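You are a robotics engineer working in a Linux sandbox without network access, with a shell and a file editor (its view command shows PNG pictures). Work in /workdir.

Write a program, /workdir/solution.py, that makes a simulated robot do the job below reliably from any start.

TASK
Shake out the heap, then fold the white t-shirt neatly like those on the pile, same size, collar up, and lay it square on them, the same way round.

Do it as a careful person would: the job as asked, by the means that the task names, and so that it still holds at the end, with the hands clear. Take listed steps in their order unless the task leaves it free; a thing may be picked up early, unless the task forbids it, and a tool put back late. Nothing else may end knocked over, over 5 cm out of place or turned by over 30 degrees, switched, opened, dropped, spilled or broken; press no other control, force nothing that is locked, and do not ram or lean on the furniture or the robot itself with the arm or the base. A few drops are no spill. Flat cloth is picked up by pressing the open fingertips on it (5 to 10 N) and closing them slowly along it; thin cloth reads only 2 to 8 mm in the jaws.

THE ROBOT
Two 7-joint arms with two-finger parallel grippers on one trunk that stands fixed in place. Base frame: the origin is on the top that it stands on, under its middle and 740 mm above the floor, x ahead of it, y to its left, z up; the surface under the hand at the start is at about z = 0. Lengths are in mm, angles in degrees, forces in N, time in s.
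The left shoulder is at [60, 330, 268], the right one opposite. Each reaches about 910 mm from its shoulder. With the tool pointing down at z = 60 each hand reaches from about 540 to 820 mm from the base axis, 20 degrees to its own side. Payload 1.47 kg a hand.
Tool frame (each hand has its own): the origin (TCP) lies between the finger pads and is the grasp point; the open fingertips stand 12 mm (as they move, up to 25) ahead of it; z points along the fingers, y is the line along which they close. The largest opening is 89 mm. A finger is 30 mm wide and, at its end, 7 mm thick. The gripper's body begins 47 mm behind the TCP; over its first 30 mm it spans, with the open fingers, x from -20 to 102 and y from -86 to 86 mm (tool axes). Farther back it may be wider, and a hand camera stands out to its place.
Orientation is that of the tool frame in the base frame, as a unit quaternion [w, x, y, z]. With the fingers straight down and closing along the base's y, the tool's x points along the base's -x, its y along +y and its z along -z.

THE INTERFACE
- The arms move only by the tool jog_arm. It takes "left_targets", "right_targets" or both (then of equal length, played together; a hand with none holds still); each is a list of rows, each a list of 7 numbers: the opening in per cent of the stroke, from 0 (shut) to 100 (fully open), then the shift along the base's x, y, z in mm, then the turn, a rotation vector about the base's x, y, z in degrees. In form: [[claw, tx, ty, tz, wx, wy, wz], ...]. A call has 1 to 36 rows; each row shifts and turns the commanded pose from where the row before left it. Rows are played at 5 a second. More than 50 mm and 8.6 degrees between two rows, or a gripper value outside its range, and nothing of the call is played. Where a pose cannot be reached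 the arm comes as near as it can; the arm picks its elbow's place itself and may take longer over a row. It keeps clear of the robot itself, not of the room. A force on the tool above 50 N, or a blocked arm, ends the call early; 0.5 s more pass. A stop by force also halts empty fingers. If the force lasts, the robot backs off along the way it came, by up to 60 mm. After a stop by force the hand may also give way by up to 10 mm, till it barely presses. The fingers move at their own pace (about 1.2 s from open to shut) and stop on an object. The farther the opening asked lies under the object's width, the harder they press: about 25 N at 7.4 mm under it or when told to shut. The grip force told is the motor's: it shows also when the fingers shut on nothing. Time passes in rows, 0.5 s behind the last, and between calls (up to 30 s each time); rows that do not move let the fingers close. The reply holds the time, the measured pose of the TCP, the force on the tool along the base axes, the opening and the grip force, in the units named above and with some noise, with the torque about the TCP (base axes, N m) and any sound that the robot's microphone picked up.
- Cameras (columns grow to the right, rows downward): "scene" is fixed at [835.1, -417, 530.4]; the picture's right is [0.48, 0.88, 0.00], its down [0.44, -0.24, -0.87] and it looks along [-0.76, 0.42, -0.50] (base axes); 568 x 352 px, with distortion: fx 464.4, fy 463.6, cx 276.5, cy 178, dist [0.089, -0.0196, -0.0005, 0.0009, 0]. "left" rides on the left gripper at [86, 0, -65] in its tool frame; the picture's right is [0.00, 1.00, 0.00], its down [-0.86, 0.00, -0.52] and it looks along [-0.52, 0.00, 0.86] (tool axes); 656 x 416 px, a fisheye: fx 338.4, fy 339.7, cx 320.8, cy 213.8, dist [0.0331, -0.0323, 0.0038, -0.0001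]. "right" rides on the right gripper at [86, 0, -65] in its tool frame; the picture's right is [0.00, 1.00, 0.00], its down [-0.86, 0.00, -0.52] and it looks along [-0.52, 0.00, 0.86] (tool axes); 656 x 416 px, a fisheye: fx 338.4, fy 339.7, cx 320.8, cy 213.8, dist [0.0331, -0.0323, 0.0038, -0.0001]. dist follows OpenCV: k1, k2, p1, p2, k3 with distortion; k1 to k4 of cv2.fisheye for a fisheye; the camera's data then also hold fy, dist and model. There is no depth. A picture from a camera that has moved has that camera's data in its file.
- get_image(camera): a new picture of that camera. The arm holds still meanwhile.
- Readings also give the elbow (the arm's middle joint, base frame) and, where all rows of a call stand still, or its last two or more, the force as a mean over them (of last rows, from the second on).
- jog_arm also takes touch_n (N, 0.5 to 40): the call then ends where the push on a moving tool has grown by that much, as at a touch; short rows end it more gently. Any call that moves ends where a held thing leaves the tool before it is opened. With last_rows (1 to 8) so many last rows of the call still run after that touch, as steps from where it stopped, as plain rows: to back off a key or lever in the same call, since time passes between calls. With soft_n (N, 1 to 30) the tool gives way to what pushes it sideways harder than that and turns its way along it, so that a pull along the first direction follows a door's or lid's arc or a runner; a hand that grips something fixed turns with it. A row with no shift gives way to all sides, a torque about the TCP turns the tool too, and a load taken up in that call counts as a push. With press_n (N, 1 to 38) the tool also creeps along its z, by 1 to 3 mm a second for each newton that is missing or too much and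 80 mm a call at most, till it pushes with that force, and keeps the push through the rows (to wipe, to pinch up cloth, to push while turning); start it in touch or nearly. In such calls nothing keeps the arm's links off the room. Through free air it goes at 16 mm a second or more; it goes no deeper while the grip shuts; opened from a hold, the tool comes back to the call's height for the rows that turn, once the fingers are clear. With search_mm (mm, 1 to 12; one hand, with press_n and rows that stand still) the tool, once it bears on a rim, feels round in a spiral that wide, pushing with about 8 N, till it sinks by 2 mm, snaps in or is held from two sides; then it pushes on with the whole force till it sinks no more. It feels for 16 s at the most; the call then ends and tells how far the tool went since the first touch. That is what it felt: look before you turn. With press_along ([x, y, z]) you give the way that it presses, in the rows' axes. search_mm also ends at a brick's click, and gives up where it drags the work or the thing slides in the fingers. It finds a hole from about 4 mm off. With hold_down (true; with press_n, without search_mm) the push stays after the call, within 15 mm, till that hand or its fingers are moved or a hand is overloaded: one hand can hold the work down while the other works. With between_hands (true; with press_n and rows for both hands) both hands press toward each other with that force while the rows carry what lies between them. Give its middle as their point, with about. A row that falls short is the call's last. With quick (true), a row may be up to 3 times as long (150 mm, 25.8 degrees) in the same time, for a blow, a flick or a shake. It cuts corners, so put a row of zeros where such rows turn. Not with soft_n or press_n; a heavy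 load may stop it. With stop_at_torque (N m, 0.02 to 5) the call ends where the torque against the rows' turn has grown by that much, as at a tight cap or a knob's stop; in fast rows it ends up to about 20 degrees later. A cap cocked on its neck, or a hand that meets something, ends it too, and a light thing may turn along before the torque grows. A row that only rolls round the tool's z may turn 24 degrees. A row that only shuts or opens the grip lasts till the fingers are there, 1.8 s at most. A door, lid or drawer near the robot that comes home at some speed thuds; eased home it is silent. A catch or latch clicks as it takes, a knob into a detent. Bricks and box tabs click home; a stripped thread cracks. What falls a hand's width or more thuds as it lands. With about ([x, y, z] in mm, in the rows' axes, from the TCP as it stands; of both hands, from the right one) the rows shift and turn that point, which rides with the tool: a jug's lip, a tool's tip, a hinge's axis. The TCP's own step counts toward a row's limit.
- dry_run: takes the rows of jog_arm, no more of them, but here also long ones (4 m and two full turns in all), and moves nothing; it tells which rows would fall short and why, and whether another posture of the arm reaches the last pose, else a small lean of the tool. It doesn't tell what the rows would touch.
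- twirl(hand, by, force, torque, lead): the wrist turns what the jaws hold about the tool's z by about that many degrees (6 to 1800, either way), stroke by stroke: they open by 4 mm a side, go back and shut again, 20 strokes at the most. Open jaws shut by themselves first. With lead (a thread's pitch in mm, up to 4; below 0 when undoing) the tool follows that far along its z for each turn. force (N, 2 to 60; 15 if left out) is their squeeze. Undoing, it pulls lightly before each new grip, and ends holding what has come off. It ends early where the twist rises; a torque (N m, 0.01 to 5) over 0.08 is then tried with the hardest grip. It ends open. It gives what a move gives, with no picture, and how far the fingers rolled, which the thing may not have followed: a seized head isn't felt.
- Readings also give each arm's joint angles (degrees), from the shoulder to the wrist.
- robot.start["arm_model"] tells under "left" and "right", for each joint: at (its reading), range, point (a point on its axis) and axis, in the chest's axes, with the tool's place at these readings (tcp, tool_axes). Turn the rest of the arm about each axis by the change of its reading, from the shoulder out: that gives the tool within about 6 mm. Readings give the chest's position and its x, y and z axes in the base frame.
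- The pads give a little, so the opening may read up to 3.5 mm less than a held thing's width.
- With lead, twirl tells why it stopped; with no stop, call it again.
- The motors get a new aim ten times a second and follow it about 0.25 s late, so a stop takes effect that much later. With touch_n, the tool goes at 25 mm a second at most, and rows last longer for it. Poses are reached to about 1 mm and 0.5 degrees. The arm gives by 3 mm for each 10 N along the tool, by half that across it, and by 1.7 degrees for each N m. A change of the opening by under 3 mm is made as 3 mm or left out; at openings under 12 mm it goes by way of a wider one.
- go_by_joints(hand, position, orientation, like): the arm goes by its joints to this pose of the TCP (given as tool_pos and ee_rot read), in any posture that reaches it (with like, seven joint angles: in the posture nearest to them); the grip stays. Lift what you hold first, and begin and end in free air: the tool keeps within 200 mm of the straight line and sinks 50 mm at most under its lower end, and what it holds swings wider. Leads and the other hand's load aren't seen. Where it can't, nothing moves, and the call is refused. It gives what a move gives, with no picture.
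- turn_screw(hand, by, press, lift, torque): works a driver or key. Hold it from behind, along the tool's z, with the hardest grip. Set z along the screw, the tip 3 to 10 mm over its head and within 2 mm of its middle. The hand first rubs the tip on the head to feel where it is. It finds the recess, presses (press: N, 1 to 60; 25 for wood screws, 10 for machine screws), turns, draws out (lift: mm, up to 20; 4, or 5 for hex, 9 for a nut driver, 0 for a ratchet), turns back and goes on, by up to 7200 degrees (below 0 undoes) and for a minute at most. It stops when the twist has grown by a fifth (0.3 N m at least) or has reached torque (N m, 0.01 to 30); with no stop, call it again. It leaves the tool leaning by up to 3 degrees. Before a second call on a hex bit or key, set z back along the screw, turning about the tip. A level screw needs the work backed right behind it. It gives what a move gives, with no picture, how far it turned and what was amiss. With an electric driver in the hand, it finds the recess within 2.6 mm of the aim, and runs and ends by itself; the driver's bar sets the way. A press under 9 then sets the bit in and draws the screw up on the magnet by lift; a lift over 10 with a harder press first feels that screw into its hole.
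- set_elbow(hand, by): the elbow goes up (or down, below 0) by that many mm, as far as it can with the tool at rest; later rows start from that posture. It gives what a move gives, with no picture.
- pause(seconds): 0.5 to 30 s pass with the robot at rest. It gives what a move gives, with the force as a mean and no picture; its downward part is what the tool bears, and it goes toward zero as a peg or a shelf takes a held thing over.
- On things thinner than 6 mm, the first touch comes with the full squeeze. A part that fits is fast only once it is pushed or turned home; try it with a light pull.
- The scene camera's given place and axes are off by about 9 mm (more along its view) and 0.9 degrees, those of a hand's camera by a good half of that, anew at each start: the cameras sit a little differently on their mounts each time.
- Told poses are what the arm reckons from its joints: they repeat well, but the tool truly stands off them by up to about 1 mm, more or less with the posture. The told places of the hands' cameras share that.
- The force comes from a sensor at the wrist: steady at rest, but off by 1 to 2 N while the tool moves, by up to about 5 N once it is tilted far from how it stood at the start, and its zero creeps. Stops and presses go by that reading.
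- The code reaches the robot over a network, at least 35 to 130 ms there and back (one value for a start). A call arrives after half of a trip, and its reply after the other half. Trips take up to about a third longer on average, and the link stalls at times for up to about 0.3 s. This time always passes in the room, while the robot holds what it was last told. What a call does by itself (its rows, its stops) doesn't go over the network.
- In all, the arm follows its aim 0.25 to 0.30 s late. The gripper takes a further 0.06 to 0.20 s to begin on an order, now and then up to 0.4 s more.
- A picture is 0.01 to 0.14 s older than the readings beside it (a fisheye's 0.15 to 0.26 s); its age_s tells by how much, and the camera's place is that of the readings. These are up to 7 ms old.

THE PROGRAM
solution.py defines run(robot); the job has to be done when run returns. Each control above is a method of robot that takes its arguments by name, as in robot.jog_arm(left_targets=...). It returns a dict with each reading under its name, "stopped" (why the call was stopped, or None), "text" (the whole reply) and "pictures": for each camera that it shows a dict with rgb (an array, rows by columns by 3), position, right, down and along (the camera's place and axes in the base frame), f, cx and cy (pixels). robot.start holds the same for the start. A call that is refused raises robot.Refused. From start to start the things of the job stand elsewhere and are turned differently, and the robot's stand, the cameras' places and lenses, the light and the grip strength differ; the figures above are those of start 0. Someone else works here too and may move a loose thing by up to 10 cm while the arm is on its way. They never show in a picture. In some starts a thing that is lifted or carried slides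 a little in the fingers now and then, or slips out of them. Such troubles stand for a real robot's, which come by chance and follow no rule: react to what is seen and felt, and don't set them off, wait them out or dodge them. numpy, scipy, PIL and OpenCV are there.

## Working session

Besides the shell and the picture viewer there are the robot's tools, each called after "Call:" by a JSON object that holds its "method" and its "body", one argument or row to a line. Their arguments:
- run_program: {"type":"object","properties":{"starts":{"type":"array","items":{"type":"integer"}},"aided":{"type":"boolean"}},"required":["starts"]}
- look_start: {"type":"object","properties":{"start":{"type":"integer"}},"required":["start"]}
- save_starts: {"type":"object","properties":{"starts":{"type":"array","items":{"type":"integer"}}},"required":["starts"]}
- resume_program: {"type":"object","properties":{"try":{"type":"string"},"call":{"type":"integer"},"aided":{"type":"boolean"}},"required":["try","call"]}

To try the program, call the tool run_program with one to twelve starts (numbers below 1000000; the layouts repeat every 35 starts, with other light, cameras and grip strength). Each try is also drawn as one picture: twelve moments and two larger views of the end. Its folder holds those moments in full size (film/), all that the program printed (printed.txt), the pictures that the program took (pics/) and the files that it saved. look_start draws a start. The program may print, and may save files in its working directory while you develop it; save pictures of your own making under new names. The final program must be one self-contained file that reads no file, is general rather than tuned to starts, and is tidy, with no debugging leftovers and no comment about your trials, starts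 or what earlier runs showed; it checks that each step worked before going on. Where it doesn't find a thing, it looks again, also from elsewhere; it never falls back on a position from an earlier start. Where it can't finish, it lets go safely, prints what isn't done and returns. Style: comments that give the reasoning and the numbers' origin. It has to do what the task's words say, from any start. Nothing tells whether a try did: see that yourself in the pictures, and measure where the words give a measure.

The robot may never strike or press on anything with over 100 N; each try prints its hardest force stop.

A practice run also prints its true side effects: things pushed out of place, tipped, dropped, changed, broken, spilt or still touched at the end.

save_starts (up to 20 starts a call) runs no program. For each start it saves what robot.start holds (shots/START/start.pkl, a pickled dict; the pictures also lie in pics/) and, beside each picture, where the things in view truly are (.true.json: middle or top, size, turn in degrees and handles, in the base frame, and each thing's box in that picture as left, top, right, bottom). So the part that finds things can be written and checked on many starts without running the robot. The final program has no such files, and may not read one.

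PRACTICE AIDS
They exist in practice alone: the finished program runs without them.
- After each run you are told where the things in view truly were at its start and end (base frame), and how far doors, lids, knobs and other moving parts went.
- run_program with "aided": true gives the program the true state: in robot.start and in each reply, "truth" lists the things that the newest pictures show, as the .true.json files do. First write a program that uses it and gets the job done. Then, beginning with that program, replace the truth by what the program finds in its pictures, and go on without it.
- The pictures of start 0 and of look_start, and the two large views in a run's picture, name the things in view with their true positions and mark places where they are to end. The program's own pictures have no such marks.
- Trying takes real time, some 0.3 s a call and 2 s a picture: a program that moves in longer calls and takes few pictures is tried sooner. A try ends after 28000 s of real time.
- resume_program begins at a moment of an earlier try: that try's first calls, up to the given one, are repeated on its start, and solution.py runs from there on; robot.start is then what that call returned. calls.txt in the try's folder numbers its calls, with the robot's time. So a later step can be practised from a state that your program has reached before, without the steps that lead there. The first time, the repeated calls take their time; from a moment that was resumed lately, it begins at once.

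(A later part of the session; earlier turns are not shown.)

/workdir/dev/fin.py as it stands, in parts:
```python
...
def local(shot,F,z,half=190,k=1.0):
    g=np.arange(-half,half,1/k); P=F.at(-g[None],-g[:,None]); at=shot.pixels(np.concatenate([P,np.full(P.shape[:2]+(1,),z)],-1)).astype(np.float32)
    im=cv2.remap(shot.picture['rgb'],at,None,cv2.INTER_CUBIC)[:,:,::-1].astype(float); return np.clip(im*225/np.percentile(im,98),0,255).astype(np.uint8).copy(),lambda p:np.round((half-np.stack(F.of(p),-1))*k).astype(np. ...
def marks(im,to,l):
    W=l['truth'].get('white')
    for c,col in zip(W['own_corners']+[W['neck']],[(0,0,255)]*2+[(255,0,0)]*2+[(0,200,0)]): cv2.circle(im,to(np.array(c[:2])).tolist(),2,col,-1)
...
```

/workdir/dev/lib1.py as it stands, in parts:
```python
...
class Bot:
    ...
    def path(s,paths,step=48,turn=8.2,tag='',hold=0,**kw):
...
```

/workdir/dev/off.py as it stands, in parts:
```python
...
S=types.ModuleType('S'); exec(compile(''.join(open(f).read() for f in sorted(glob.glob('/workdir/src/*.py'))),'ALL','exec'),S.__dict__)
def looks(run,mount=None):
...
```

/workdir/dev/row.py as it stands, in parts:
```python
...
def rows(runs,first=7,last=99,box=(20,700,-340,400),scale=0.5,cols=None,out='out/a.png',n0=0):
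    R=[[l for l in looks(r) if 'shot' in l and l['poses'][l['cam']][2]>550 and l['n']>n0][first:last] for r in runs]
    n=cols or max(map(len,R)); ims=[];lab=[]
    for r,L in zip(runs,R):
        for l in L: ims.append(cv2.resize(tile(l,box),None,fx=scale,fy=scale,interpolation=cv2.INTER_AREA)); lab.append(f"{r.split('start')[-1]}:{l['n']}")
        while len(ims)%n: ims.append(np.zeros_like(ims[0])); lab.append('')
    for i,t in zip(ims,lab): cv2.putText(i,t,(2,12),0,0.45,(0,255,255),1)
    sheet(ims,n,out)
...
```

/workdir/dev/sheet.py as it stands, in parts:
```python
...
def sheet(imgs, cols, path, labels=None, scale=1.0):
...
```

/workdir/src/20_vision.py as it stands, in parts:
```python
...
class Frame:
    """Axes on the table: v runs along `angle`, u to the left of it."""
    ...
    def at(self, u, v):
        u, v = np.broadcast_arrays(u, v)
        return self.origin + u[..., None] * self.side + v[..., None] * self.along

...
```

```bash
cd /workdir; cat src/45_plans.py
```

```text
# ---------------------------------------------------------------- planning
FINGER = 25.0           # the shut fingertips stand this far under the TCP
PINCH_HEIGHT = 42.0     # of the TCP over flat cloth, before it feels down to it
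HOVER = 130.0           # of the TCP while an empty hand passes over cloth
SAFE_GAP = 5.0          # the balls are fuller than the links, so a small gap between them will do
LEAST_GAP = -3.0        # and where there is no other way, they may overlap by this much
AMPLE_GAP = 25.0        # more room than this is not sought
# The tilts that a hand may have while it pinches, and afterwards.
TILTS = [(0, 0), *((side * first, side * later) for side in (1, -1) for first, later in ((14, 14), (14, 28), (28, 28)))]

# A place to pinch: the direction along which the jaws close, the height of what the cloth
# lies on, by how many degrees the closing direction may be off, and by how many the hand
# leans so that the finger on that side is the lower one.
Spot = namedtuple("Spot", "point closing ground skews dip", defaults=(0.0, (0, -25, 25), 0))
# `over` and `start` hold a pose for each hand: before it goes down to the cloth, and after.
# `swing` is the number of stops, from the fifth on, that have to be played in one row each.
Plan = namedtuple("Plan", "worth over start stops swing", defaults=(0,))


def rests(hand, room):
    """High poses out of the other arm's way, on several headings from the shoulder."""
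    side = np.sign(SHOULDER[hand][1])
    poses = np.array([[*(SHOULDER[hand][:2] + 320 * way(side * a)), 520, 180 + side * a, *(5 * way(side * a))]
                      for a in (0, -15, 20, 45, -35, 70)])
    return poses[room_for(hand, poses, room)[0] > SAFE_GAP]


def detours(hand, begin, goal, room):
    """Poses by way of which a hand may go: on the straight line, and above or inward of its ends."""
    poses = [*np.linspace(begin, goal, 4)[1:3]]
    for pose in (begin, goal):
        poses += [[*pose[:2], max(pose[2], 330), *pose[3:]],
                  [*(pose[:2] + [400, 0]) / 2, max(pose[2], 200), pose[3], 0, 0]]
    poses = eased(hand, poses, room)
    return poses[room_for(hand, poses, room)[0] > 0]


def route(chains, angles, begin, goal, room, refused):
    """Moves by the joints, [(hand, pose)], that take the hands in turn from their poses to their
    goals, if need be by way of detours and rests. An A* search; gives None without a way."""
    poses = {hand: [begin[hand], goal[hand], *rests(hand, room), *detours(hand, begin[hand], goal[hand], room)]
             for hand in HANDS}
    places = {hand: [angles[hand]] + [chains[hand].angles_for(pose) for pose in poses[hand][1:]] for hand in HANDS}
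    there = {hand: np.abs(goal[hand] - begin[hand]).max() < 3 for hand in HANDS}

    def seconds(hand, a, b):
        return 0 if a == b or there[hand] and (a, b) == (0, 1) else 1 + np.abs(places[hand][a] - places[hand][b]).max() / 50

    @cache
    def swept(hand, a, b):
        track, posture = chains[hand].sweep(places[hand][a], places[hand][b])
        gaps, balls = room_for(hand, track, room, posture)
        # go_by_joints would seek another way if this one strayed 200 mm or sank by 50.
        strays = norm(track[:, :3] - np.linspace(track[0, :3], track[-1, :3], len(track)))
        lowest = min(track[0, 2], track[-1, 2])
        return np.minimum.reduce([gaps, 190 - strays, track[:, 2] - max(lowest - 45, min(lowest, HOVER) - 20)]), balls

    queue, seen = [(0, 0, (0, 0), ())], set()
    while queue:
        _, cost, state, moves = heappop(queue)
        if not any(seconds(hand, k, 1) for hand, k in zip(HANDS, state)):
            return [(hand, poses[hand][k]) for hand, k in moves]
        if state not in seen:
            seen.add(state)
            for side, hand in enumerate(HANDS):
                standing = swept(OTHER[hand], state[1 - side], state[1 - side])[1][:1]
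                for k in range(1, len(poses[hand])):
                    gaps, balls = swept(hand, state[side], k)
                    gaps = np.minimum(gaps, between(balls, standing))
                    lack = min(AMPLE_GAP, gaps[0], gaps[-1] if k == 1 else np.inf) - gaps.min()
                    ends = np.append(poses[hand][state[side]], poses[hand][k])
                    if gaps.min() > min(0, gaps[0]) - 12 and all(norm(ends - other) > 10 for other in refused):
                        after = (k, state[1]) if side == 0 else (state[0], k)
                        spent = cost + seconds(hand, state[side], k) + (max(lack, 0) / 8) ** 2
                        left = sum(seconds(other, j, 1) for other, j in zip(HANDS, after))
                        heappush(queue, (spent + left, spent, after, (*moves, (hand, k))))
    return None


def ways_for(hand, spot, path, aside, room, tilts, skews):
    """The ways in which a hand can pinch a spot and follow a path: costs and stops for each.

    A hand may tilt about its line of closing, since both fingertips then still touch. A path's
    rows are poses, with the yaw counted from the pinch's, and the share of tilt and dip that stays."""
    options = np.reshape([(skew, *tilt, yaw) for skew in skews for tilt in tilts
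                          for yaw in yaws_for(hand, spot.point, spot.closing + skew)], (-1, 4))
    rows = np.array([[*(spot.point + aside), spot.ground + HOVER, 0, 0, 0, 1],
                     [*spot.point, spot.ground + PINCH_HEIGHT, 0, 0, 0, 1], *path], float)
    skew, first, later, yaw = options.T[..., None]
    tilt, closing = np.where(np.arange(len(rows)) < 2, first, later), spot.closing + skew + rows[:, 3]
    stops = np.repeat(rows[None, :, :6], len(options), 0)
    stops[..., 3] += yaw
    stops[..., 4:] += rows[:, 6:] * (tilt[..., None] * way(closing + 90) - spot.dip * way(closing))
    costs = np.abs(options - [0, 0, 0, 180 + heading(hand, spot.point)]) @ [0.3, 0, 0.4, 0.02]
    costs += np.maximum(np.abs(first[:, 0]) - 14, 0)        # more tilted, only a corner of each finger takes cloth
    clear = room_for(hand, stops[:, 1], room)[0] > LEAST_GAP
    wanted, costs = stops[clear], costs[clear]
    stops = eased(hand, wanted, room)
    stops[:, 1] = wanted[:, 1]
    # Any other lean twists the cloth in the fingers.
    costs += 0.15 * norm(stops - wanted).max(1) + 0.3 * np.maximum(norm(stops[..., 4:]).max(1) - 35, 0)
    for pose in room.shunned:
        costs += 20 * (norm(stops - pose).min(1) < 20)
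    return costs, stops


def plan_for(tasks, room):
    """The best plan for {hand: (spot, path)}, or None. A hand without a task gets out of the way."""
    count = 2 + len(next(iter(tasks.values()))[1])
    rows = np.linspace(0, count - 1, 4 * count - 3)
    blend = np.maximum(0, 1 - np.abs(rows[:, None] - np.arange(count)))     # from stops to rows
    best = None
    for plain in (True, False):         # upright hands first; most often they will do
        ways = []
        for hand in HANDS:
            if hand in tasks:
                spot, path = tasks[hand]
                # go_by_joints does not take the hands as near to each other as rows do.
                aside = spot.point - np.mean([other.point for other, _ in tasks.values()], 0)
                aside = 15 * unit(aside) * (norm(aside) < 120)
                costs, stops = ways_for(hand, spot, path, aside, room, *((TILTS[:1], (0,)) if plain else (TILTS, spot.skews)))
            else:
                stops = np.repeat(rests(hand, room)[:, None], count, 1)
                costs = 0.1 * np.arange(len(stops))
            gaps, balls = room_for(hand, blend @ stops, room)
            gaps = gaps.min(1) if hand in tasks else np.full(len(stops), AMPLE_GAP)
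            clear = gaps > LEAST_GAP
            ways.append((costs[clear], stops[clear], gaps[clear], balls[clear].astype(np.float32)))
            if not clear.any():
                break
        else:
            costs, stops, gaps, balls = zip(*ways)
            gap = np.minimum(between(balls[0][:, None], balls[1][None]).min(-1) - 4, np.minimum.outer(*gaps))
            worth = np.interp(gap, [LEAST_GAP, SAFE_GAP, AMPLE_GAP], [-20, SAFE_GAP, AMPLE_GAP], -np.inf) - np.add.outer(*costs)
            chosen = np.unravel_index(worth.argmax(), worth.shape)
            if worth[chosen] > (best.worth if best else -np.inf):
                poses = {hand: options[k] for hand, options, k in zip(HANDS, stops, chosen)}
                best = Plan(worth[chosen], {hand: poses[hand][0] for hand in HANDS},
                            {hand: poses[hand][1] for hand in tasks},
                            [{hand: poses[hand][k] for hand in tasks} for k in range(2, count)])
        if best and best.worth > 10:
            break
    return best


def best_of(plans):
    return max((plan for plan in plans if plan), key=lambda plan: plan.worth, default=None)


def costing(plan, cost):
    return plan and plan._replace(worth=plan.worth - cost)


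def best_laying(frames, planner, count=6):
    """Weighs room for the cloth against room for the arms; gives (plan, frame) or None."""
    tried = ((spare, planner(frame), frame) for spare, frame in frames)
    found = list(islice((item for item in tried if item[1]), count))
    return max(found, key=lambda item: 0.5 * min(item[0], 25) + item[1].worth)[1:] if found else None


def layings(pinched, lying, hanging, room):
    """Where cloth may be laid, the roomiest first: [(room in mm, frame)].

    A frame's origin is where the hands end and its v the way they drag. In it are given the
    points to be pinched next, the cloth's outline, and where it hangs before it touches."""
    origins = GRID[::8, ::8][room.workable[::8, ::8] > -10]
    found = []
    for angle in range(0, 360, 10):
        turned = Frame([0, 0], angle)
        spare = np.min([weight * sample(layer, origins[:, None] + turned.at(*np.transpose(points))).min(1)
                        for layer, points, weight in ((room.workable, pinched, 1), (room.free, lying, 1),
                                                      (room.airy, hanging, 2))], 0)
        chosen = []
        for k in np.argsort(-spare)[:150]:
            if spare[k] > -25 and len(chosen) < 6 and all(norm(origins[k] - origins[j]) > 30 for j in chosen):
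                chosen.append(k)
        found += [(spare[k], Frame(origins[k], angle)) for k in chosen]
    return sorted(found, key=lambda item: -item[0])


def descent(hang, run_up=50.0):
    """(v, height) of the hands that lay hanging cloth down, ending at v = 0.

    Going forward as far as down lays the cloth without slack. The start is flatter, so that
    the lower end is already dragged as it touches and cannot tuck under."""
    top = hang + FINGER
    return [(-hang - run_up, top + 10 + run_up / 2), (-hang + 60, top - 45), (-0.45 * hang, 0.47 * hang + FINGER),
            (-45, 65), (0, FINGER + 6)]


HEM_SPAN = 2 * HALF_BODY - 32       # between the hands, when they hold the hem's corners
LIFTED = 3      # so many stops of a laying bring the cloth to where it hangs ready


def lifting(begin, frame, hang, ground=0.0):
    """(point, share of the turn, height) of the stops that lift cloth from a ground this high
    and lay it along a frame."""
    (first, top), *down = descent(hang)
    ready = frame.at(0, first)
    return [(begin, 0, ground + 150), ((begin + ready) / 2, 0.5, max(0.8 * top, min(top, 330))), (ready, 1, top),
            *((frame.at(0, v), 1, height) for v, height in down)]


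def two_handed(spots, frame, side, stages, room):
    """Takes two spots, the left hand's first, and ends with that hand on this side of the frame.

    The hands turn with the line between them, so nothing twists. A stage is (that line's middle,
    share of the turn, height, its length, how far the hands lean ahead, share of their tilt)."""
    # The arms cannot cross, so the line from the right hand to the left one stays within
    # 125 degrees of +y.
    before, after = (wrap(angle - 90) for angle in (angle_of(spots[0].point - spots[1].point), frame.angle + 90 * side))
    if max(abs(before), abs(after)) > 125:
        return None
    turn = after - before
    return plan_for({hand: (spot, [[*(middle + half * span * way(90 + before + share * turn)), height, share * turn,
                                    *(-lean * frame.along), tilt] for middle, share, height, span, lean, tilt in stages])
                     for hand, spot, half in zip(HANDS, spots, (0.5, -0.5))}, room)


def laying_plan(spots, span, hang, frame, room, sides=(1, -1)):
    """Lifts the cloth by two spots, stretches it to a span and lays it along a frame."""
    left, right = (spot.point for spot in spots)
    stages = lifting((left + right) / 2, frame, hang)
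    stages = [(middle, share, height, apart, 0, 1 - share)
              for part, apart in ((stages[:LIFTED], min(norm(left - right), span)), (stages[LIFTED - 1:], span))
              for middle, share, height in part]
    return best_of(two_handed(spots, frame, side, stages, room) for side in sides)


def dragging_plan(hand, spot, hang, frame, room):
    """Lifts the cloth by one spot and draws it out along the frame, the pinched tip ahead."""
    stages = lifting(spot.point, frame, hang, spot.ground)
    turn = wrap(frame.angle - spot.closing, 180)
    return plan_for({hand: (spot, [[*point, height, share * turn, 0, 0, 1 - share]
                                   for point, share, height in stages])}, room)


def turning_plan(spots, landings, room, lean=20):
    """Two hands turn an edge over, in an arc about the line midway to where it lands."""
    paths = []
    for spot, landing in zip(spots, landings):
        move = landing - spot.point
        paths.append([[*(spot.point + share * move), FINGER + 8 + rise * norm(move) / 2, 0,
                       *(-tilt * lean * unit(move)), 1]
                      for share, rise, tilt in ((0.03, 0.2, 0), (0.2, 0.6, 0), (0.5, 0.8, 0.3),
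                                                (0.8, 0.5, 0.7), (1, 0.06, 1))])
    return best_of(plan_for(dict(zip(hands, zip(spots, paths))), room) for hands in (HANDS, HANDS[::-1]))


def flap_plan(shirt, side, places, folds, room):
    """Folds one side in. `places` are the (|u|, v) to pinch, `folds` the |u| of the fold there."""
    return turning_plan([Spot(shirt.at(side * u, v), shirt.angle + 90) for u, v in places],
                        [shirt.at(side * (2 * fold - u), v) for (u, v), fold in zip(places, folds)], room)


def halving_plan(shirt, places, reach, room):
    """Folds the hem's half over. `places` are the (u, v) to pinch; they land at `reach` - v, and a
    little farther apart, so that the hem does not sag."""
    return turning_plan([Spot(shirt.at(u, v), shirt.angle + 180, 0, (0, -20, 20), 10) for u, v in places],
                        [shirt.at(u + 4 * np.sign(u), reach - v) for u, v in places], room)


def ease_of_folding(shirt, room):
    """The worth of the hardest of the steps that follow, for a shirt that lies in this frame."""
    def plans():
        yield halving_plan(shirt, [(-83, 17), (83, 17)], SHIRT_LENGTH + OVERSHOOT, room)
        for side in (1, -1):
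            yield flap_plan(shirt, side, [(200, 360), (HALF_BODY - 8, 20)], (107, 116), room)
        yield best_rolling(Packet(Frame(shirt.at(0, 372), shirt.angle), length=260), room)

    worths = [plan.worth for plan in takewhile(bool, plans())]
    return min(worths) if len(worths) == 4 else -np.inf


def folding_places(room):
    """Where the shirt can be laid out by its hem and then be folded, the best first:
    [(worth, frame of that laying, the sides of it on which the left hand can be)]."""
    places = []
    pinched = [(side * u, -v) for side in (1, -1) for u, v in ((HALF_BODY - 8, 20), (200, 360))]
    for spare, frame in layings(pinched, SHIRT * [1, -1], curtain(SHIRT_LENGTH), room):
        if sum(frame.angle == other.angle for _, other, _ in places) < 2 and len(places) < 24:
            corners = hem_at(frame)
            sides = [side for side in (1, -1)
                     if laying_plan(corners[::side], HEM_SPAN, SHIRT_LENGTH, frame, room, [side])]
            ease = ease_of_folding(Frame(frame.origin, frame.angle + 180), room) if sides else -np.inf
            if ease > -np.inf:
                places.append((ease + 0.4 * min(spare, 25), frame, sides))
    return sorted(places, key=lambda place: -place[0])


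def hem_at(frame):
    """The spots at the hem's corners, once the hem is laid in this frame."""
    return [Spot(frame.at(side * HEM_SPAN / 2, 0), frame.angle) for side in (1, -1)]


def curtain(hang):
    """Where the shirt hangs between two hands before it is laid."""
    return [(u, descent(hang)[0][0]) for u in np.linspace(-170, 170, 5)]


def hand_orders(spots, room):
    """The orders (left, right) in which the two hands can take two spots."""
    return [pair for pair in (spots, spots[::-1])
            if plan_for({hand: (spot, []) for hand, spot in zip(HANDS, pair)}, room)]


def same_face_side(pair, body):
    """The side of a laying's frame on which the left hand keeps the same face up.

    `body` is the direction in which the cloth now extends from the pair of spots."""
    return int(np.sign(wrap(body - angle_of(pair[0].point - pair[1].point))))


def hem_laying(spots, body, turn_over, places, room):
    """The best (plan, frame, whether it turns the shirt over) that lays the shirt out for folding.

    `turn_over` is true, false, or None if it may be either."""
    found = []
    pairs = hand_orders(spots, room)
    for worth, frame, sides in places:
        for pair, side in product(pairs, sides):
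            turns = side != same_face_side(pair, body)
            plan = turn_over in (None, turns) and laying_plan(pair, HEM_SPAN, SHIRT_LENGTH, frame, room, [side])
            if plan:
                found.append((worth + 0.3 * plan.worth, (plan, frame, turns)))
        if len(found) > 2:
            break
    return max(found, key=lambda item: item[0])[1] if found else None


def hem_shifting(spots, body, turn_over, places, room):
    """Like hem_laying, but a laying of the lower part only, from which hem_laying can go on.

    As the arms cannot cross, turning the shirt over mostly needs the hands to swap corners."""
    hang = 280      # enough for the hem to be recognized again
    pairs = hand_orders(spots, room)
    frames = layings([(-160, 0), (160, 0)], list(product((-170, 170), (-100, -220))), curtain(hang), room)
    for _, frame in sorted(frames, key=lambda item: abs(wrap(item[1].angle - 90, 180)) + 0.2 * abs(item[1].origin[1])
                           - min(item[0], 30)):
        for pair, side in product(pairs, (1, -1)):
            plan = laying_plan(pair, HEM_SPAN, hang, frame, room, [side])
            turns = side != same_face_side(pair, body)
            left_to_turn = None if turn_over is None else turn_over != turns
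            if plan and hem_laying(hem_at(frame), frame.angle + 180, left_to_turn, places, room):
                return plan, frame, turns
    return None


# The shirt once it is folded: its frame (at its middle, v toward the collar), its size, the v of
# the inner fingers that take its open end, and how wide (mm) the jaws are open for that. The
# sizes given here serve for plans made ahead.
Packet = namedtuple("Packet", "frame width length holds gape", defaults=(206.0, 236.0, (62.0, 62.0), 60.0))
OVERSHOOT = 2.0     # the hem is laid this far beyond the collar; rolling over takes it back
GRIP_IN = 18.0      # from a side of the folded shirt to the middle of the fingers at its corner
ROLL = ((0, 150, 0), (110, 190, 5), (190, 212, 15), (270, 205, 20), (380, 90, 25), (430, 41, 25))
# Hanging, the folded shirt curves so that its fold lands 40 mm beyond the hands. These strokes,
# one a row, match its period of 0.8 s and swing the fold out to 100 mm.
UNSWUNG, SWING = 40, (35, 70, 35, 0)


def corners_of(packet):
    return packet.frame.at(np.array([-1, 1, 1, -1]) * packet.width / 2, np.array([-1, -1, 1, 1]) * packet.length / 2)


def rolling_plan(packet, back, room):
    """Turns the folded shirt over by its fold: drags it back this far, then leads the fold over
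    the open end. Gives the plan and the shirt afterwards.

    The hands stay so low that the open end lies on the table till it flips; hanging free, its
    folded-in sides would open."""
    frame, fold = packet.frame, 13 - packet.length / 2
    spots = [Spot(frame.at(side * (packet.width / 2 - GRIP_IN), fold), frame.angle + 180, 6, (0, -12, 12), 10) for side in (1, -1)]
    arc = [(-30, 80, 0), *((v - back, height, lean) for v, height, lean in ROLL)]
    rolled = Packet(Frame(frame.at(0, fold + ROLL[-1][0] - 95 - back), frame.angle + 180))
    if sample(room.free, [*corners_of(rolled), *(corners_of(packet)[:2] - back * frame.along)]).min() < 0:
        return None, rolled
    paths = [[[*(spot.point + v * frame.along), height, 0, *(-lean * frame.along), 1] for v, height, lean in arc]
             for spot in spots]
    return best_of(plan_for(dict(zip(hands, zip(spots, paths))), room) for hands in (HANDS, HANDS[::-1])), rolled


def best_rolling(packet, room):
    """The roll that does best, counting the way to the pile from where it ends."""
    plans = []
    for back in (210, 290, 140):
        plan, rolled = rolling_plan(packet, back, room)
        if plan and all(plan.worth > other.worth for other in plans):
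            onward = stacking_plan(rolled, room) or staging_plan(rolled, room, 6)[0]
            plans += [plan._replace(worth=min(plan.worth, onward.worth))] if onward else []
    return best_of(plans)


def carrying_plan(packet, goal, room, onto=0.0, throw=15):
    """Lifts the folded shirt by the corners of its open end and lays it in another frame.

    So both ends of each folded-in side are held, and it hangs as a closed pouch. The outer
    fingers dip to the table, or they would pass over the lowest layers. The hands stay `throw`
    short of where the fold is to lie."""
    frame, half = packet.frame, packet.width / 2 - GRIP_IN
    points = frame.at([half, -half], np.array(packet.holds) + packet.gape / 2)
    ground = PILE_TOP * (sample(room.off_pile, points).min() < 10)
    spots = [Spot(point, frame.angle, ground + 6, (0, -10, 10), 4 if ground else 12) for point in points]
    hang = packet.length / 2 + np.mean(packet.holds)
    span, top = norm(points[0] - points[1]) + 2, hang + 40
    # (distance from the fold, height, lean). Going down, the hands keep the shirt taut, and at
    # last they tip back, so that the collar does not curl under.
    laying = [(throw, top, 0), *((throw + stroke, top, 0) for stroke in SWING if throw > UNSWUNG),
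              (max(throw, 0.37 * hang), hang - 40, 0), (max(throw + 30, 0.68 * hang), hang - 70, 0),
              (hang - 22, 60, -10), (hang - 2, 28, -25), (hang, 8, -30)]
    laying = [(goal.at(0, out - packet.length / 2 - 6), 1, onto + FINGER + height, span, tipped, 1)
              for out, height, tipped in laying]
    begin, high = points.mean(0) - 15 * frame.along, max(ground, onto) + FINGER + top - 20
    # The way bows out round the nearer shoulder; close to that, its elbow would go far back.
    shoulder = SHOULDER[room.pile.hand][:2]
    (near, first), (far, last) = ((norm(end - shoulder), angle_of(end - shoulder)) for end in (begin, laying[0][0]))
    stages = [(shoulder + (near + share * (far - near)) * way(first + share * (last - first)), share, high, span, 0, 1)
              for share in (0, 1 / 3, 2 / 3)] + laying
    askew = Frame(goal.origin, goal.angle + angle_of(points[0] - points[1]) - frame.angle - 90)    # as the corners are
    plan = best_of(two_handed(spots[::side], askew, side, stages, room) for side in (1, -1))
    return plan and plan._replace(swing=len(SWING) + 2 if throw > UNSWUNG else 0)


def stations(room):
    """Where the folded shirt may be put down on its way, about as the pile lies; the best first."""
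    outline = corners_of(Packet(Frame([0, -90], 90)))
    frames = layings(outline[2:], outline, [(0, -200)], room)
    frames.sort(key=lambda item: 0.3 * abs(wrap(item[1].angle - room.pile.frame.angle))
                + 0.05 * abs(item[1].origin[1]) - min(item[0], 50))
    chosen = {}
    for _, frame in frames:     # one for each direction
        chosen.setdefault(frame.angle, Frame(frame.at(0, -90), frame.angle))
    return list(chosen.values())


def landings(room):
    """The best ways to lay the shirt on the pile: [(cost, frame, throw)].

    Where the farther hand barely reaches, the shirt is swung out and laid a little nearer to it."""
    pile, far = room.pile.frame, SHOULDER[OTHER[room.pile.hand]][:2]
    options = [(1.5 * shift + cost, Frame(pile.origin + shift * unit(far - pile.origin), pile.angle), throw)
               for shift, (throw, cost) in product((0, 6, 12), ((15, 0), (38, 4), (65, 10), (90, 16), (110, 26)))]
    # Nearly level, a hand reaches 920 mm at the most.
    options = [(cost, frame, throw) for cost, frame, throw in sorted(options, key=lambda option: option[0])
               if norm(frame.at([-85, 85], throw - 118) - far).min() < 920]
    for start in room.stations[:8]:
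        found = []
        for option in options:
            if all(option[0] < AMPLE_GAP - 20 - worth for worth, _ in found) or len(found) < 3:
                plan = carrying_plan(Packet(start), option[1], room, PILE_TOP + 10, option[2])
                found += [(plan.worth - option[0], option)] if plan else []
        if found:
            return [option for _, option in sorted(found, key=lambda item: -item[0])[:3]]
    return []


def stacking_plan(packet, room):
    return best_of(costing(carrying_plan(packet, frame, room, PILE_TOP + 10, throw), cost - room.landings[0][0])
                   for cost, frame, throw in room.landings)


def staging_plan(packet, room, tries=40):
    """Carries the shirt to a place on the table from which it gets to the pile; that second pinch
    counts as much as no room at all for an arm."""
    for frame in room.stations[:tries]:
        plan = carrying_plan(packet, frame, room)
        onward = plan and stacking_plan(Packet(frame), room)
        if onward:
            return plan._replace(worth=min(plan.worth, onward.worth) - AMPLE_GAP), frame
    return None, None
```

```bash
cd /workdir; cat dev/zoom.py dev/strips.py dev/row.py dev/bites.py; ls dev
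```

```text
# top views of all eye pictures of a run, in the shirt's frame, with ticks.  zoom.py NNN [z]
import sys; sys.path.insert(0,'/workdir/dev')
from off import *; from fin import local,marks
ims=[]
for a in sys.argv[1:]:
  k,*ns=a.split('@'); k,*st=k.split(':')
  for run in sorted(glob.glob(f'/workdir/runs/{k}_start{st[0] if st else "*"}')):
    for l in looks(run):
        if l['cam']=='scene' or ns and str(l['n']) not in ns[0].split(','): continue
        W=l['truth']['white']; c=np.array(W['centre'],float); on=c[2]>40; ang=S.angle_of(np.array(W['neck'][:2])-c[:2]); F=S.Frame(c[:2],ang)
        if on: G=l['truth']['grey']; F=S.Frame(G['centre'][:2],G['yaw']+90)
        im,to=local(l['shot'],F,54 if on else 14,170,1.15)
        cv2.polylines(im,[to(F.at(np.array([-1,1,1,-1])*107.5,np.array([-1,-1,1,1])*122))],True,(0,0,255),1); marks(im,to,l); cv2.putText(im,f"{run[14:].replace('_start',':')}@{l['n']} top {W['top_z']:.0f}",(2,14),0,.5,(0,255,255),1); ims.append(im)
sheet(ims,min(len(ims),4),'/workdir/out/a.png')
import sys,re; sys.path.insert(0,'/workdir/dev')
from off import *; from fin import local,marks
ims=[]
for run in sorted(glob.glob(f'/workdir/runs/{sys.argv[1]}_*')):
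    T=open(run+'/log.txt').read().split('\n'); ns=[int(T[i-1].split()[0]) for i,l in enumerate(T) if l.startswith(sys.argv[2] if len(sys.argv)>2 else 'strip')]
    for l in looks(run):
        if l['n'] in ns:
            W=l['truth']['white']; h=np.mean(W['own_corners'][:2],0)[:2]; n=np.array(W['neck'][:2],float); F=S.Frame((h+n)/2,S.angle_of(n-np.array(W['centre'][:2])))
            im,to=local(l['shot'],F,10,270,.9); marks(im,to,l); im=im[:,110:-110].copy(); cv2.putText(im,f"{run[14:].replace('_start',':')}@{l['n']} {W['top_z']:.0f}",(2,14),0,.5,(0,255,255),1); ims.append(im)
sheet(ims,6,'/workdir/out/a.png')
import sys; sys.path.insert(0,'/workdir/dev')
from off import *
def tile(l,box,z=6,marks=True):
    im=colour(l['shot'],z,False); g=np.median(crop(im,(200,550,-300,300))); im=np.clip(im*(0+min(1.6,215/np.percentile(crop(im,box),98))),0,255).astype(np.uint8)
    W=l['truth'].get('white')
    if W and marks:
        for c,col in zip(W['own_corners']+[W['neck']],[(0,0,255)]*2+[(255,0,0)]*2+[(0,200,0)]): dot(im,np.array(c),col,3)
    return crop(im,box)
def rows(runs,first=7,last=99,box=(20,700,-340,400),scale=0.5,cols=None,out='out/a.png',n0=0):
    R=[[l for l in looks(r) if 'shot' in l and l['poses'][l['cam']][2]>550 and l['n']>n0][first:last] for r in runs]
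    n=cols or max(map(len,R)); ims=[];lab=[]
    for r,L in zip(runs,R):
        for l in L: ims.append(cv2.resize(tile(l,box),None,fx=scale,fy=scale,interpolation=cv2.INTER_AREA)); lab.append(f"{r.split('start')[-1]}:{l['n']}")
        while len(ims)%n: ims.append(np.zeros_like(ims[0])); lab.append('')
    for i,t in zip(ims,lab): cv2.putText(i,t,(2,12),0,0.45,(0,255,255),1)
    sheet(ims,n,out)
if __name__=='__main__':
    k=sys.argv[1]; ss=sys.argv[2].split(','); kw=eval('dict('+(sys.argv[3] if len(sys.argv)>3 else '')+')')
    rows([f'runs/{k}_start{s}' for s in ss],**{'first':4,**kw})
# readings of the pinches by step: bites.py 056
import sys,re,glob
for f in sorted(glob.glob(f'/workdir/runs/{sys.argv[1]}_*/log.txt')):
    out=[]; kind='?'; last=None; lean=''
    for l in open(f):
        if l.startswith('flap'): kind='F'
        elif l.startswith('strip'): kind='H'
        elif l.startswith('  folded'): kind='R'
        elif l.startswith('stack'): kind='C'
        elif l.startswith('pull'): kind='P'
        elif l.startswith(('state','lay')): kind=''
        if l.startswith('  pinch'): lean=[round((int(a)**2+int(b)**2)**.5) for a,b in re.findall(r'(-?\d+), (-?\d+)\]\)',l)]
        w=re.findall(r' w([\d.]+)',l)
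        if ' pinch' in l and w and min(map(float,w))<20 and kind and kind!='F': out.append(f"{kind}{'/'.join(w)}({'/'.join(map(str,lean))})")
    print(f.split('/')[3][9:],' '.join(out))
bites.py
brief.py
cam.py
ctx.py
ctxdata.py
ctxdata_017.py
design.py
e1.py
e10.py
e11.py
e12.py
e13.py
e14.py
e15.py
e16.py
e17.py
e18.py
e19.py
e2.py
e20.py
e21.py
e22.py
e23.py
e24.py
e25.py
e26.py
e27.py
e28.py
e29.py
e3.py
e30.py
e31.py
e32.py
e33.py
e34.py
e35.py
e36.py
e37.py
e38.py
e39.py
e4.py
e40.py
e41.py
e42.py
e43.py
e44.py
e5.py
e6.py
ed.py
fake.py
feas.py
feas2.py
fin.py
flaps.py
flat.py
hand.py
ids.py
kin.py
lib0.py
lib1.py
lib2.py
logp.py
mk.sh
off.py
ov.py
pics.py
post.sh
res.py
res2.py
rooms.pkl
rooms.py
row.py
sheet.py
stackim.py
strips.py
t1.py
t10.py
t11.py
t12.py
t13.py
t14.py
t15.py
t16.py
t17.py
t18.py
t19.py
t2.py
t20.py
t21.py
t22.py
t3.py
t4.py
t5.py
t6.py
t7.py
t8.py
t9.py
tk.py
tow.py
tru.py
var.py
var.sh
vis1.py
zoom.py
```

```bash
cd /workdir; export OMP_NUM_THREADS=1; python3 dev/bites.py 064; cat > dev/stages.py <<'E'
# strip, hem fold, rolled, on pile: one row a start.  stages.py 064 41,63
import sys,re; sys.path.insert(0,'/workdir/dev')
from off import *; from fin import local,marks
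R=[]
for s in sys.argv[2].split(','):
    run=f'/workdir/runs/{sys.argv[1]}_start{s}'; T=open(run+'/log.txt').read().split('\n'); ns=[]; last=0
    for l in T:
        m=re.match(r'(\d+) ',l)
        if m: last=int(m.group(1))
        if l.startswith('  folded'): ns.append((last,float(re.findall(r'\] (\S+)',l)[0])))
    ims=[]; L={l['n']:l for l in looks(run)}
    for n,a in ns[:int(sys.argv[3]) if len(sys.argv)>3 else 4]:
        l=L[n]; W=l['truth']['white']; c=np.array(W['centre'],float); on=c[2]>40; F=S.Frame(c[:2],a)
        if on and 'grey' in l['truth']: G=l['truth']['grey']; F=S.Frame(G['centre'][:2],G['yaw']+90)
        im,to=local(l['shot'],F,54 if on else 14,160,1.15)
        cv2.polylines(im,[to(F.at(np.array([-1,1,1,-1])*107.5,np.array([-1,-1,1,1])*122))],True,(0,0,255),1); marks(im,to,l); cv2.putText(im,f"{s}@{n} top {W['top_z']:.0f}",(2,14),0,.5,(0,255,255),1); ims.append(im)
    R.append(ims)
k=max(map(len,R)); sheet([i for r in R for i in r+[r[0]*0]*(k-len(r))],k,'/workdir/out/a.png')
E
python3 dev/stages.py 064 71,41,66,49
```

```text
39 
41 H5.0/3.6(17/10) R5.9/6.9(10/17) C9.2/6.3(19/12) C9.9/9.9(18/18) R9.6/8.9(15/14) R8.2/7.9(14/15)
42 H2.7/2.1(10/17) H3.6/2.4(10/17) H4.5/3.9(17/10) R7.2/7.2(10/17) C6.9/7.2(12/12)
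49 H3.6/4.3(10/17) R7.2/6.8(10/17) C7.2/10.4(18/12)
51 H5.5/4.7(10/17) R9.0/6.2(10/18) C8.6/8.2(18/18)
54 H4.4/5.2(10/17) R8.0/8.0(10/17) C7.2/8.0(18/12)
57 
58 H3.2/3.2(17/30) H3.6/3.6(18/30) R7.6/7.2(17/10) C7.6/8.0(12/12)
63 H4.4/3.6(10/17) R6.8/6.8(10/18) C5.7/4.7(12/18) C3.9/4.7(18/18) C6.8/6.8(12/18) C6.5/7.3(12/18) H3.1/3.9(17/17) H4.4/3.9(17/17) R8.1/6.8(10/10) C8.3/9.1(12/18)
65 
66 H4.1/4.1(17/17) R7.5/6.1(17/17) C2.7/8.2(18/18) C7.1/8.8(12/18) R6.1/9.9(14/4) R11.2/20.1(14/4) H5.1/4.8(17/10) R6.8/7.5(17/10) C10.9/10.9(18/12) R9.5/8.5(28/4) R9.5/7.5(28/14)
71 H4.8/3.6(10/17) R8.0/8.0(17/10) C11.6/10.4(18/12) R10.4/9.6(4/15) R10.0/10.4(4/4)
```

View /workdir/out/a.png

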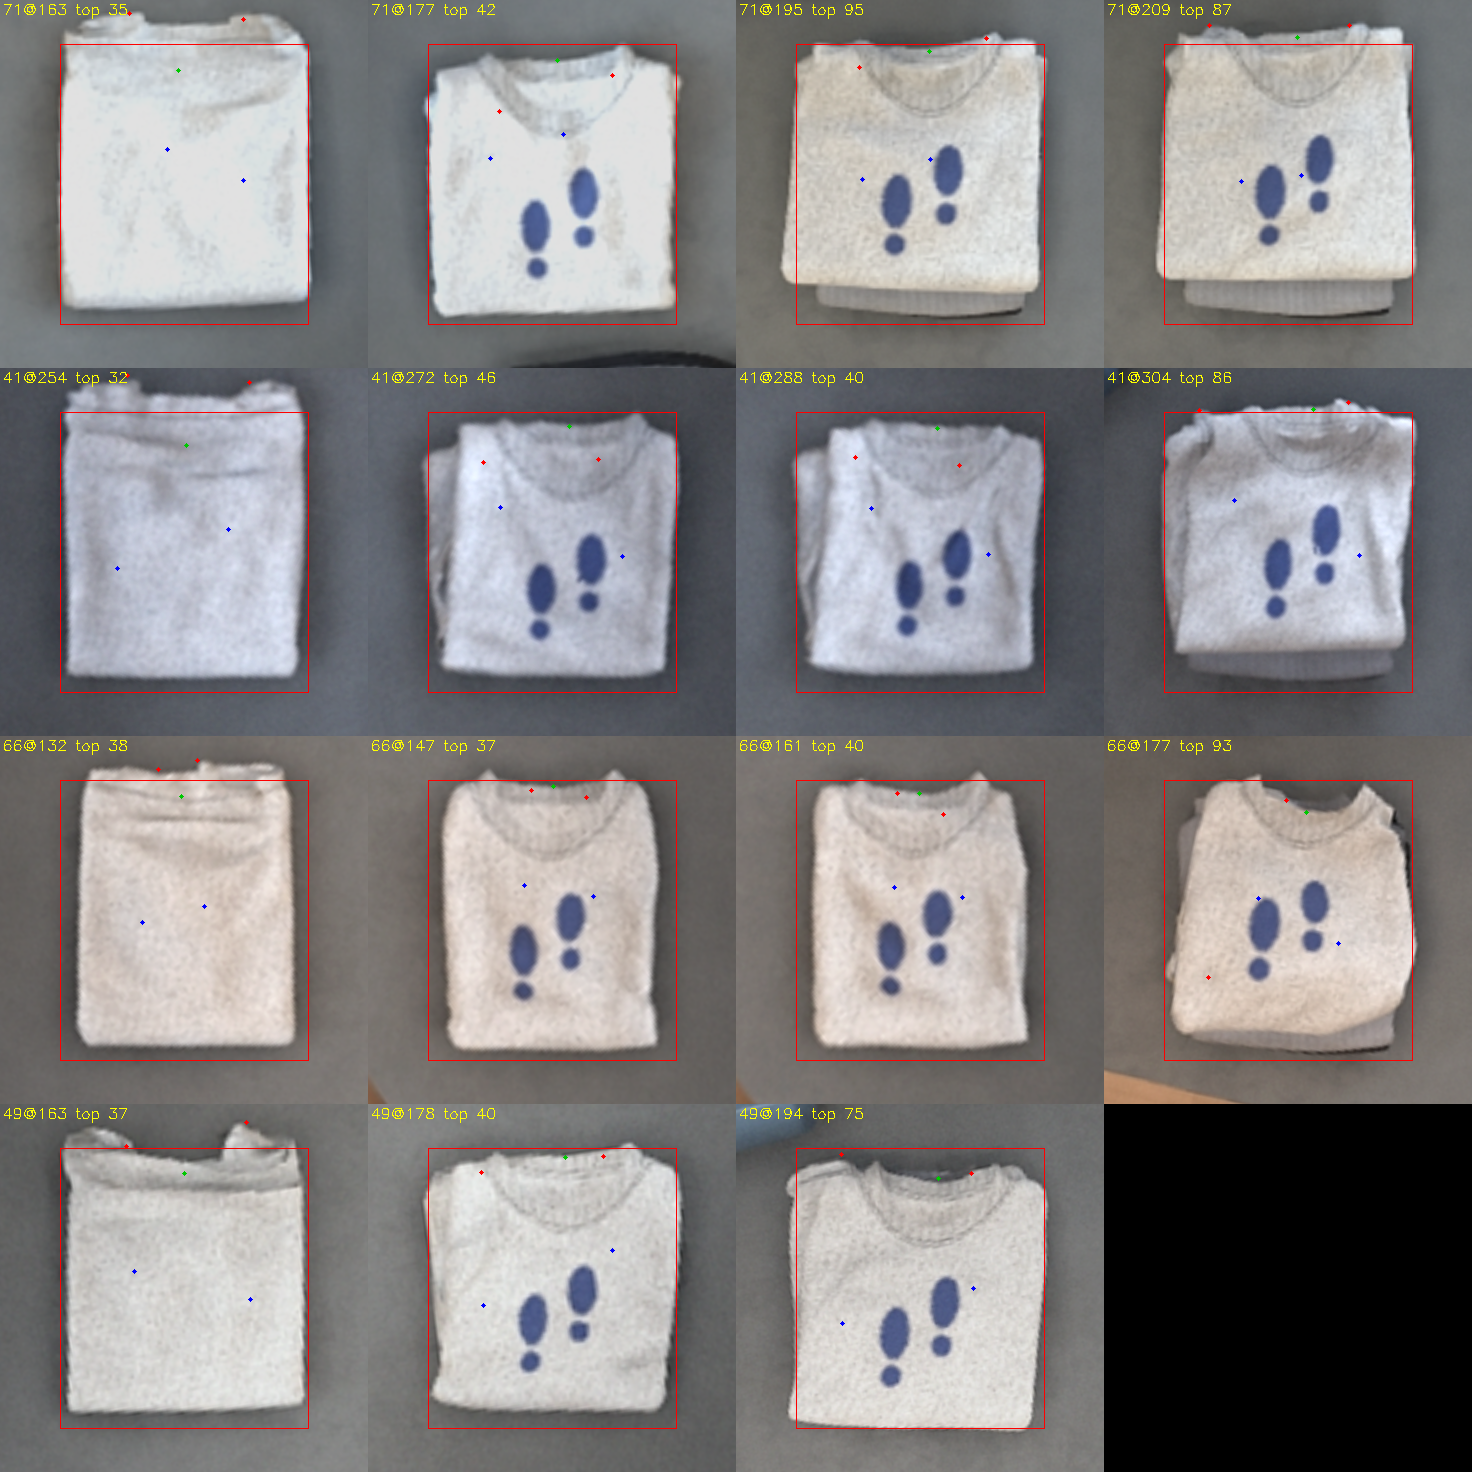

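```bash
cd /workdir; export OMP_NUM_THREADS=1; python3 - <<'E'
import sys; sys.path.insert(0,'dev')
from row import *
rows(['runs/064_start57','runs/064_start39','runs/064_start65'],first=3,last=11,box=(20,700,-360,420),scale=0.42,cols=8)
E
grep -n "lay to\|^hem\|turns\|ease\|span" runs/064_start57/log.txt | head -40;  grep -n "lay to\|^hem\|turns\|ease\|span" runs/064_start39/log.txt | head -30
```

```text
22:lay to [240,-100] 250.0
44:lay to [544,-4] 0.0
57:  span 506.39
70:hem [201,-24] 1.82 face_up None ink 364 direct True 6
71:  turns False
72:lay to [352,-164] 270.0
82:  span 320.0
95:hem [354,-173] 89.1 face_up True ink 394 direct True 6
96:  turns True
97:lay to [352,-164] 270.0
107:  span 320.0
120:hem [346,-178] 92.92 face_up False ink 0 direct True 6
121:  turns False
122:lay to [352,-164] 270.0
133:  span 320.0
144:  ease -inf best -2.07
145:hem [351,-205] 90.93 face_up False ink 0 direct True 6
146:  turns False
147:lay to [352,-164] 270.0
158:  span 320.0
169:  ease -54.26 best -2.07
171:lay to [544,60] 0.0
181:  span 509.8
192:lay to [240,-100] 250.0
210:lay to [528,28] 0.0
223:  span 483.13
238:lay to [528,28] 0.0
250:  span 375.18
264:lay to [528,28] 0.0
275:  span 492.83
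289:lay to [240,-100] 250.0
307:lay to [544,60] 0.0
317:  span 511.06
330:lay to [528,28] 0.0
342:  span 448.96
356:hem [212,1] 7.18 face_up None ink 0 direct True 6
357:  turns False
358:lay to [352,-164] 270.0
368:  span 320.0
381:hem [356,-180] 89.35 face_up True ink 397 direct True 6
22:lay to [352,-292] 270.0
40:lay to [528,28] 0.0
52:  span 519.81
63:lay to [544,60] 0.0
74:  span 484.94
88:hem [237,48] 2.59 face_up None ink 0 direct True 23
89:  turns False
90:lay to [288,-212] 260.0
100:  span 320.0
114:hem [286,-225] 79.63 face_up True ink 397 direct True 23
115:  turns True
116:lay to [288,-212] 260.0
135:  span 320.0
149:hem [287,-227] 81.81 face_up False ink 0 direct True 23
150:  turns False
151:lay to [336,-196] 270.0
161:  span 320.0
173:hem [326,-218] 86.3 face_up False ink 0 direct True 23
174:  turns False
175:lay to [336,-196] 270.0
185:  span 320.0
198:lay to [352,-292] 270.0
216:lay to [352,-292] 270.0
234:lay to [528,28] 0.0
246:  span 476.36
257:lay to [528,28] 0.0
269:  span 360.36
284:lay to [512,-4] 0.0
297:  span 492.94
311:lay to [368,220] 90.0
```

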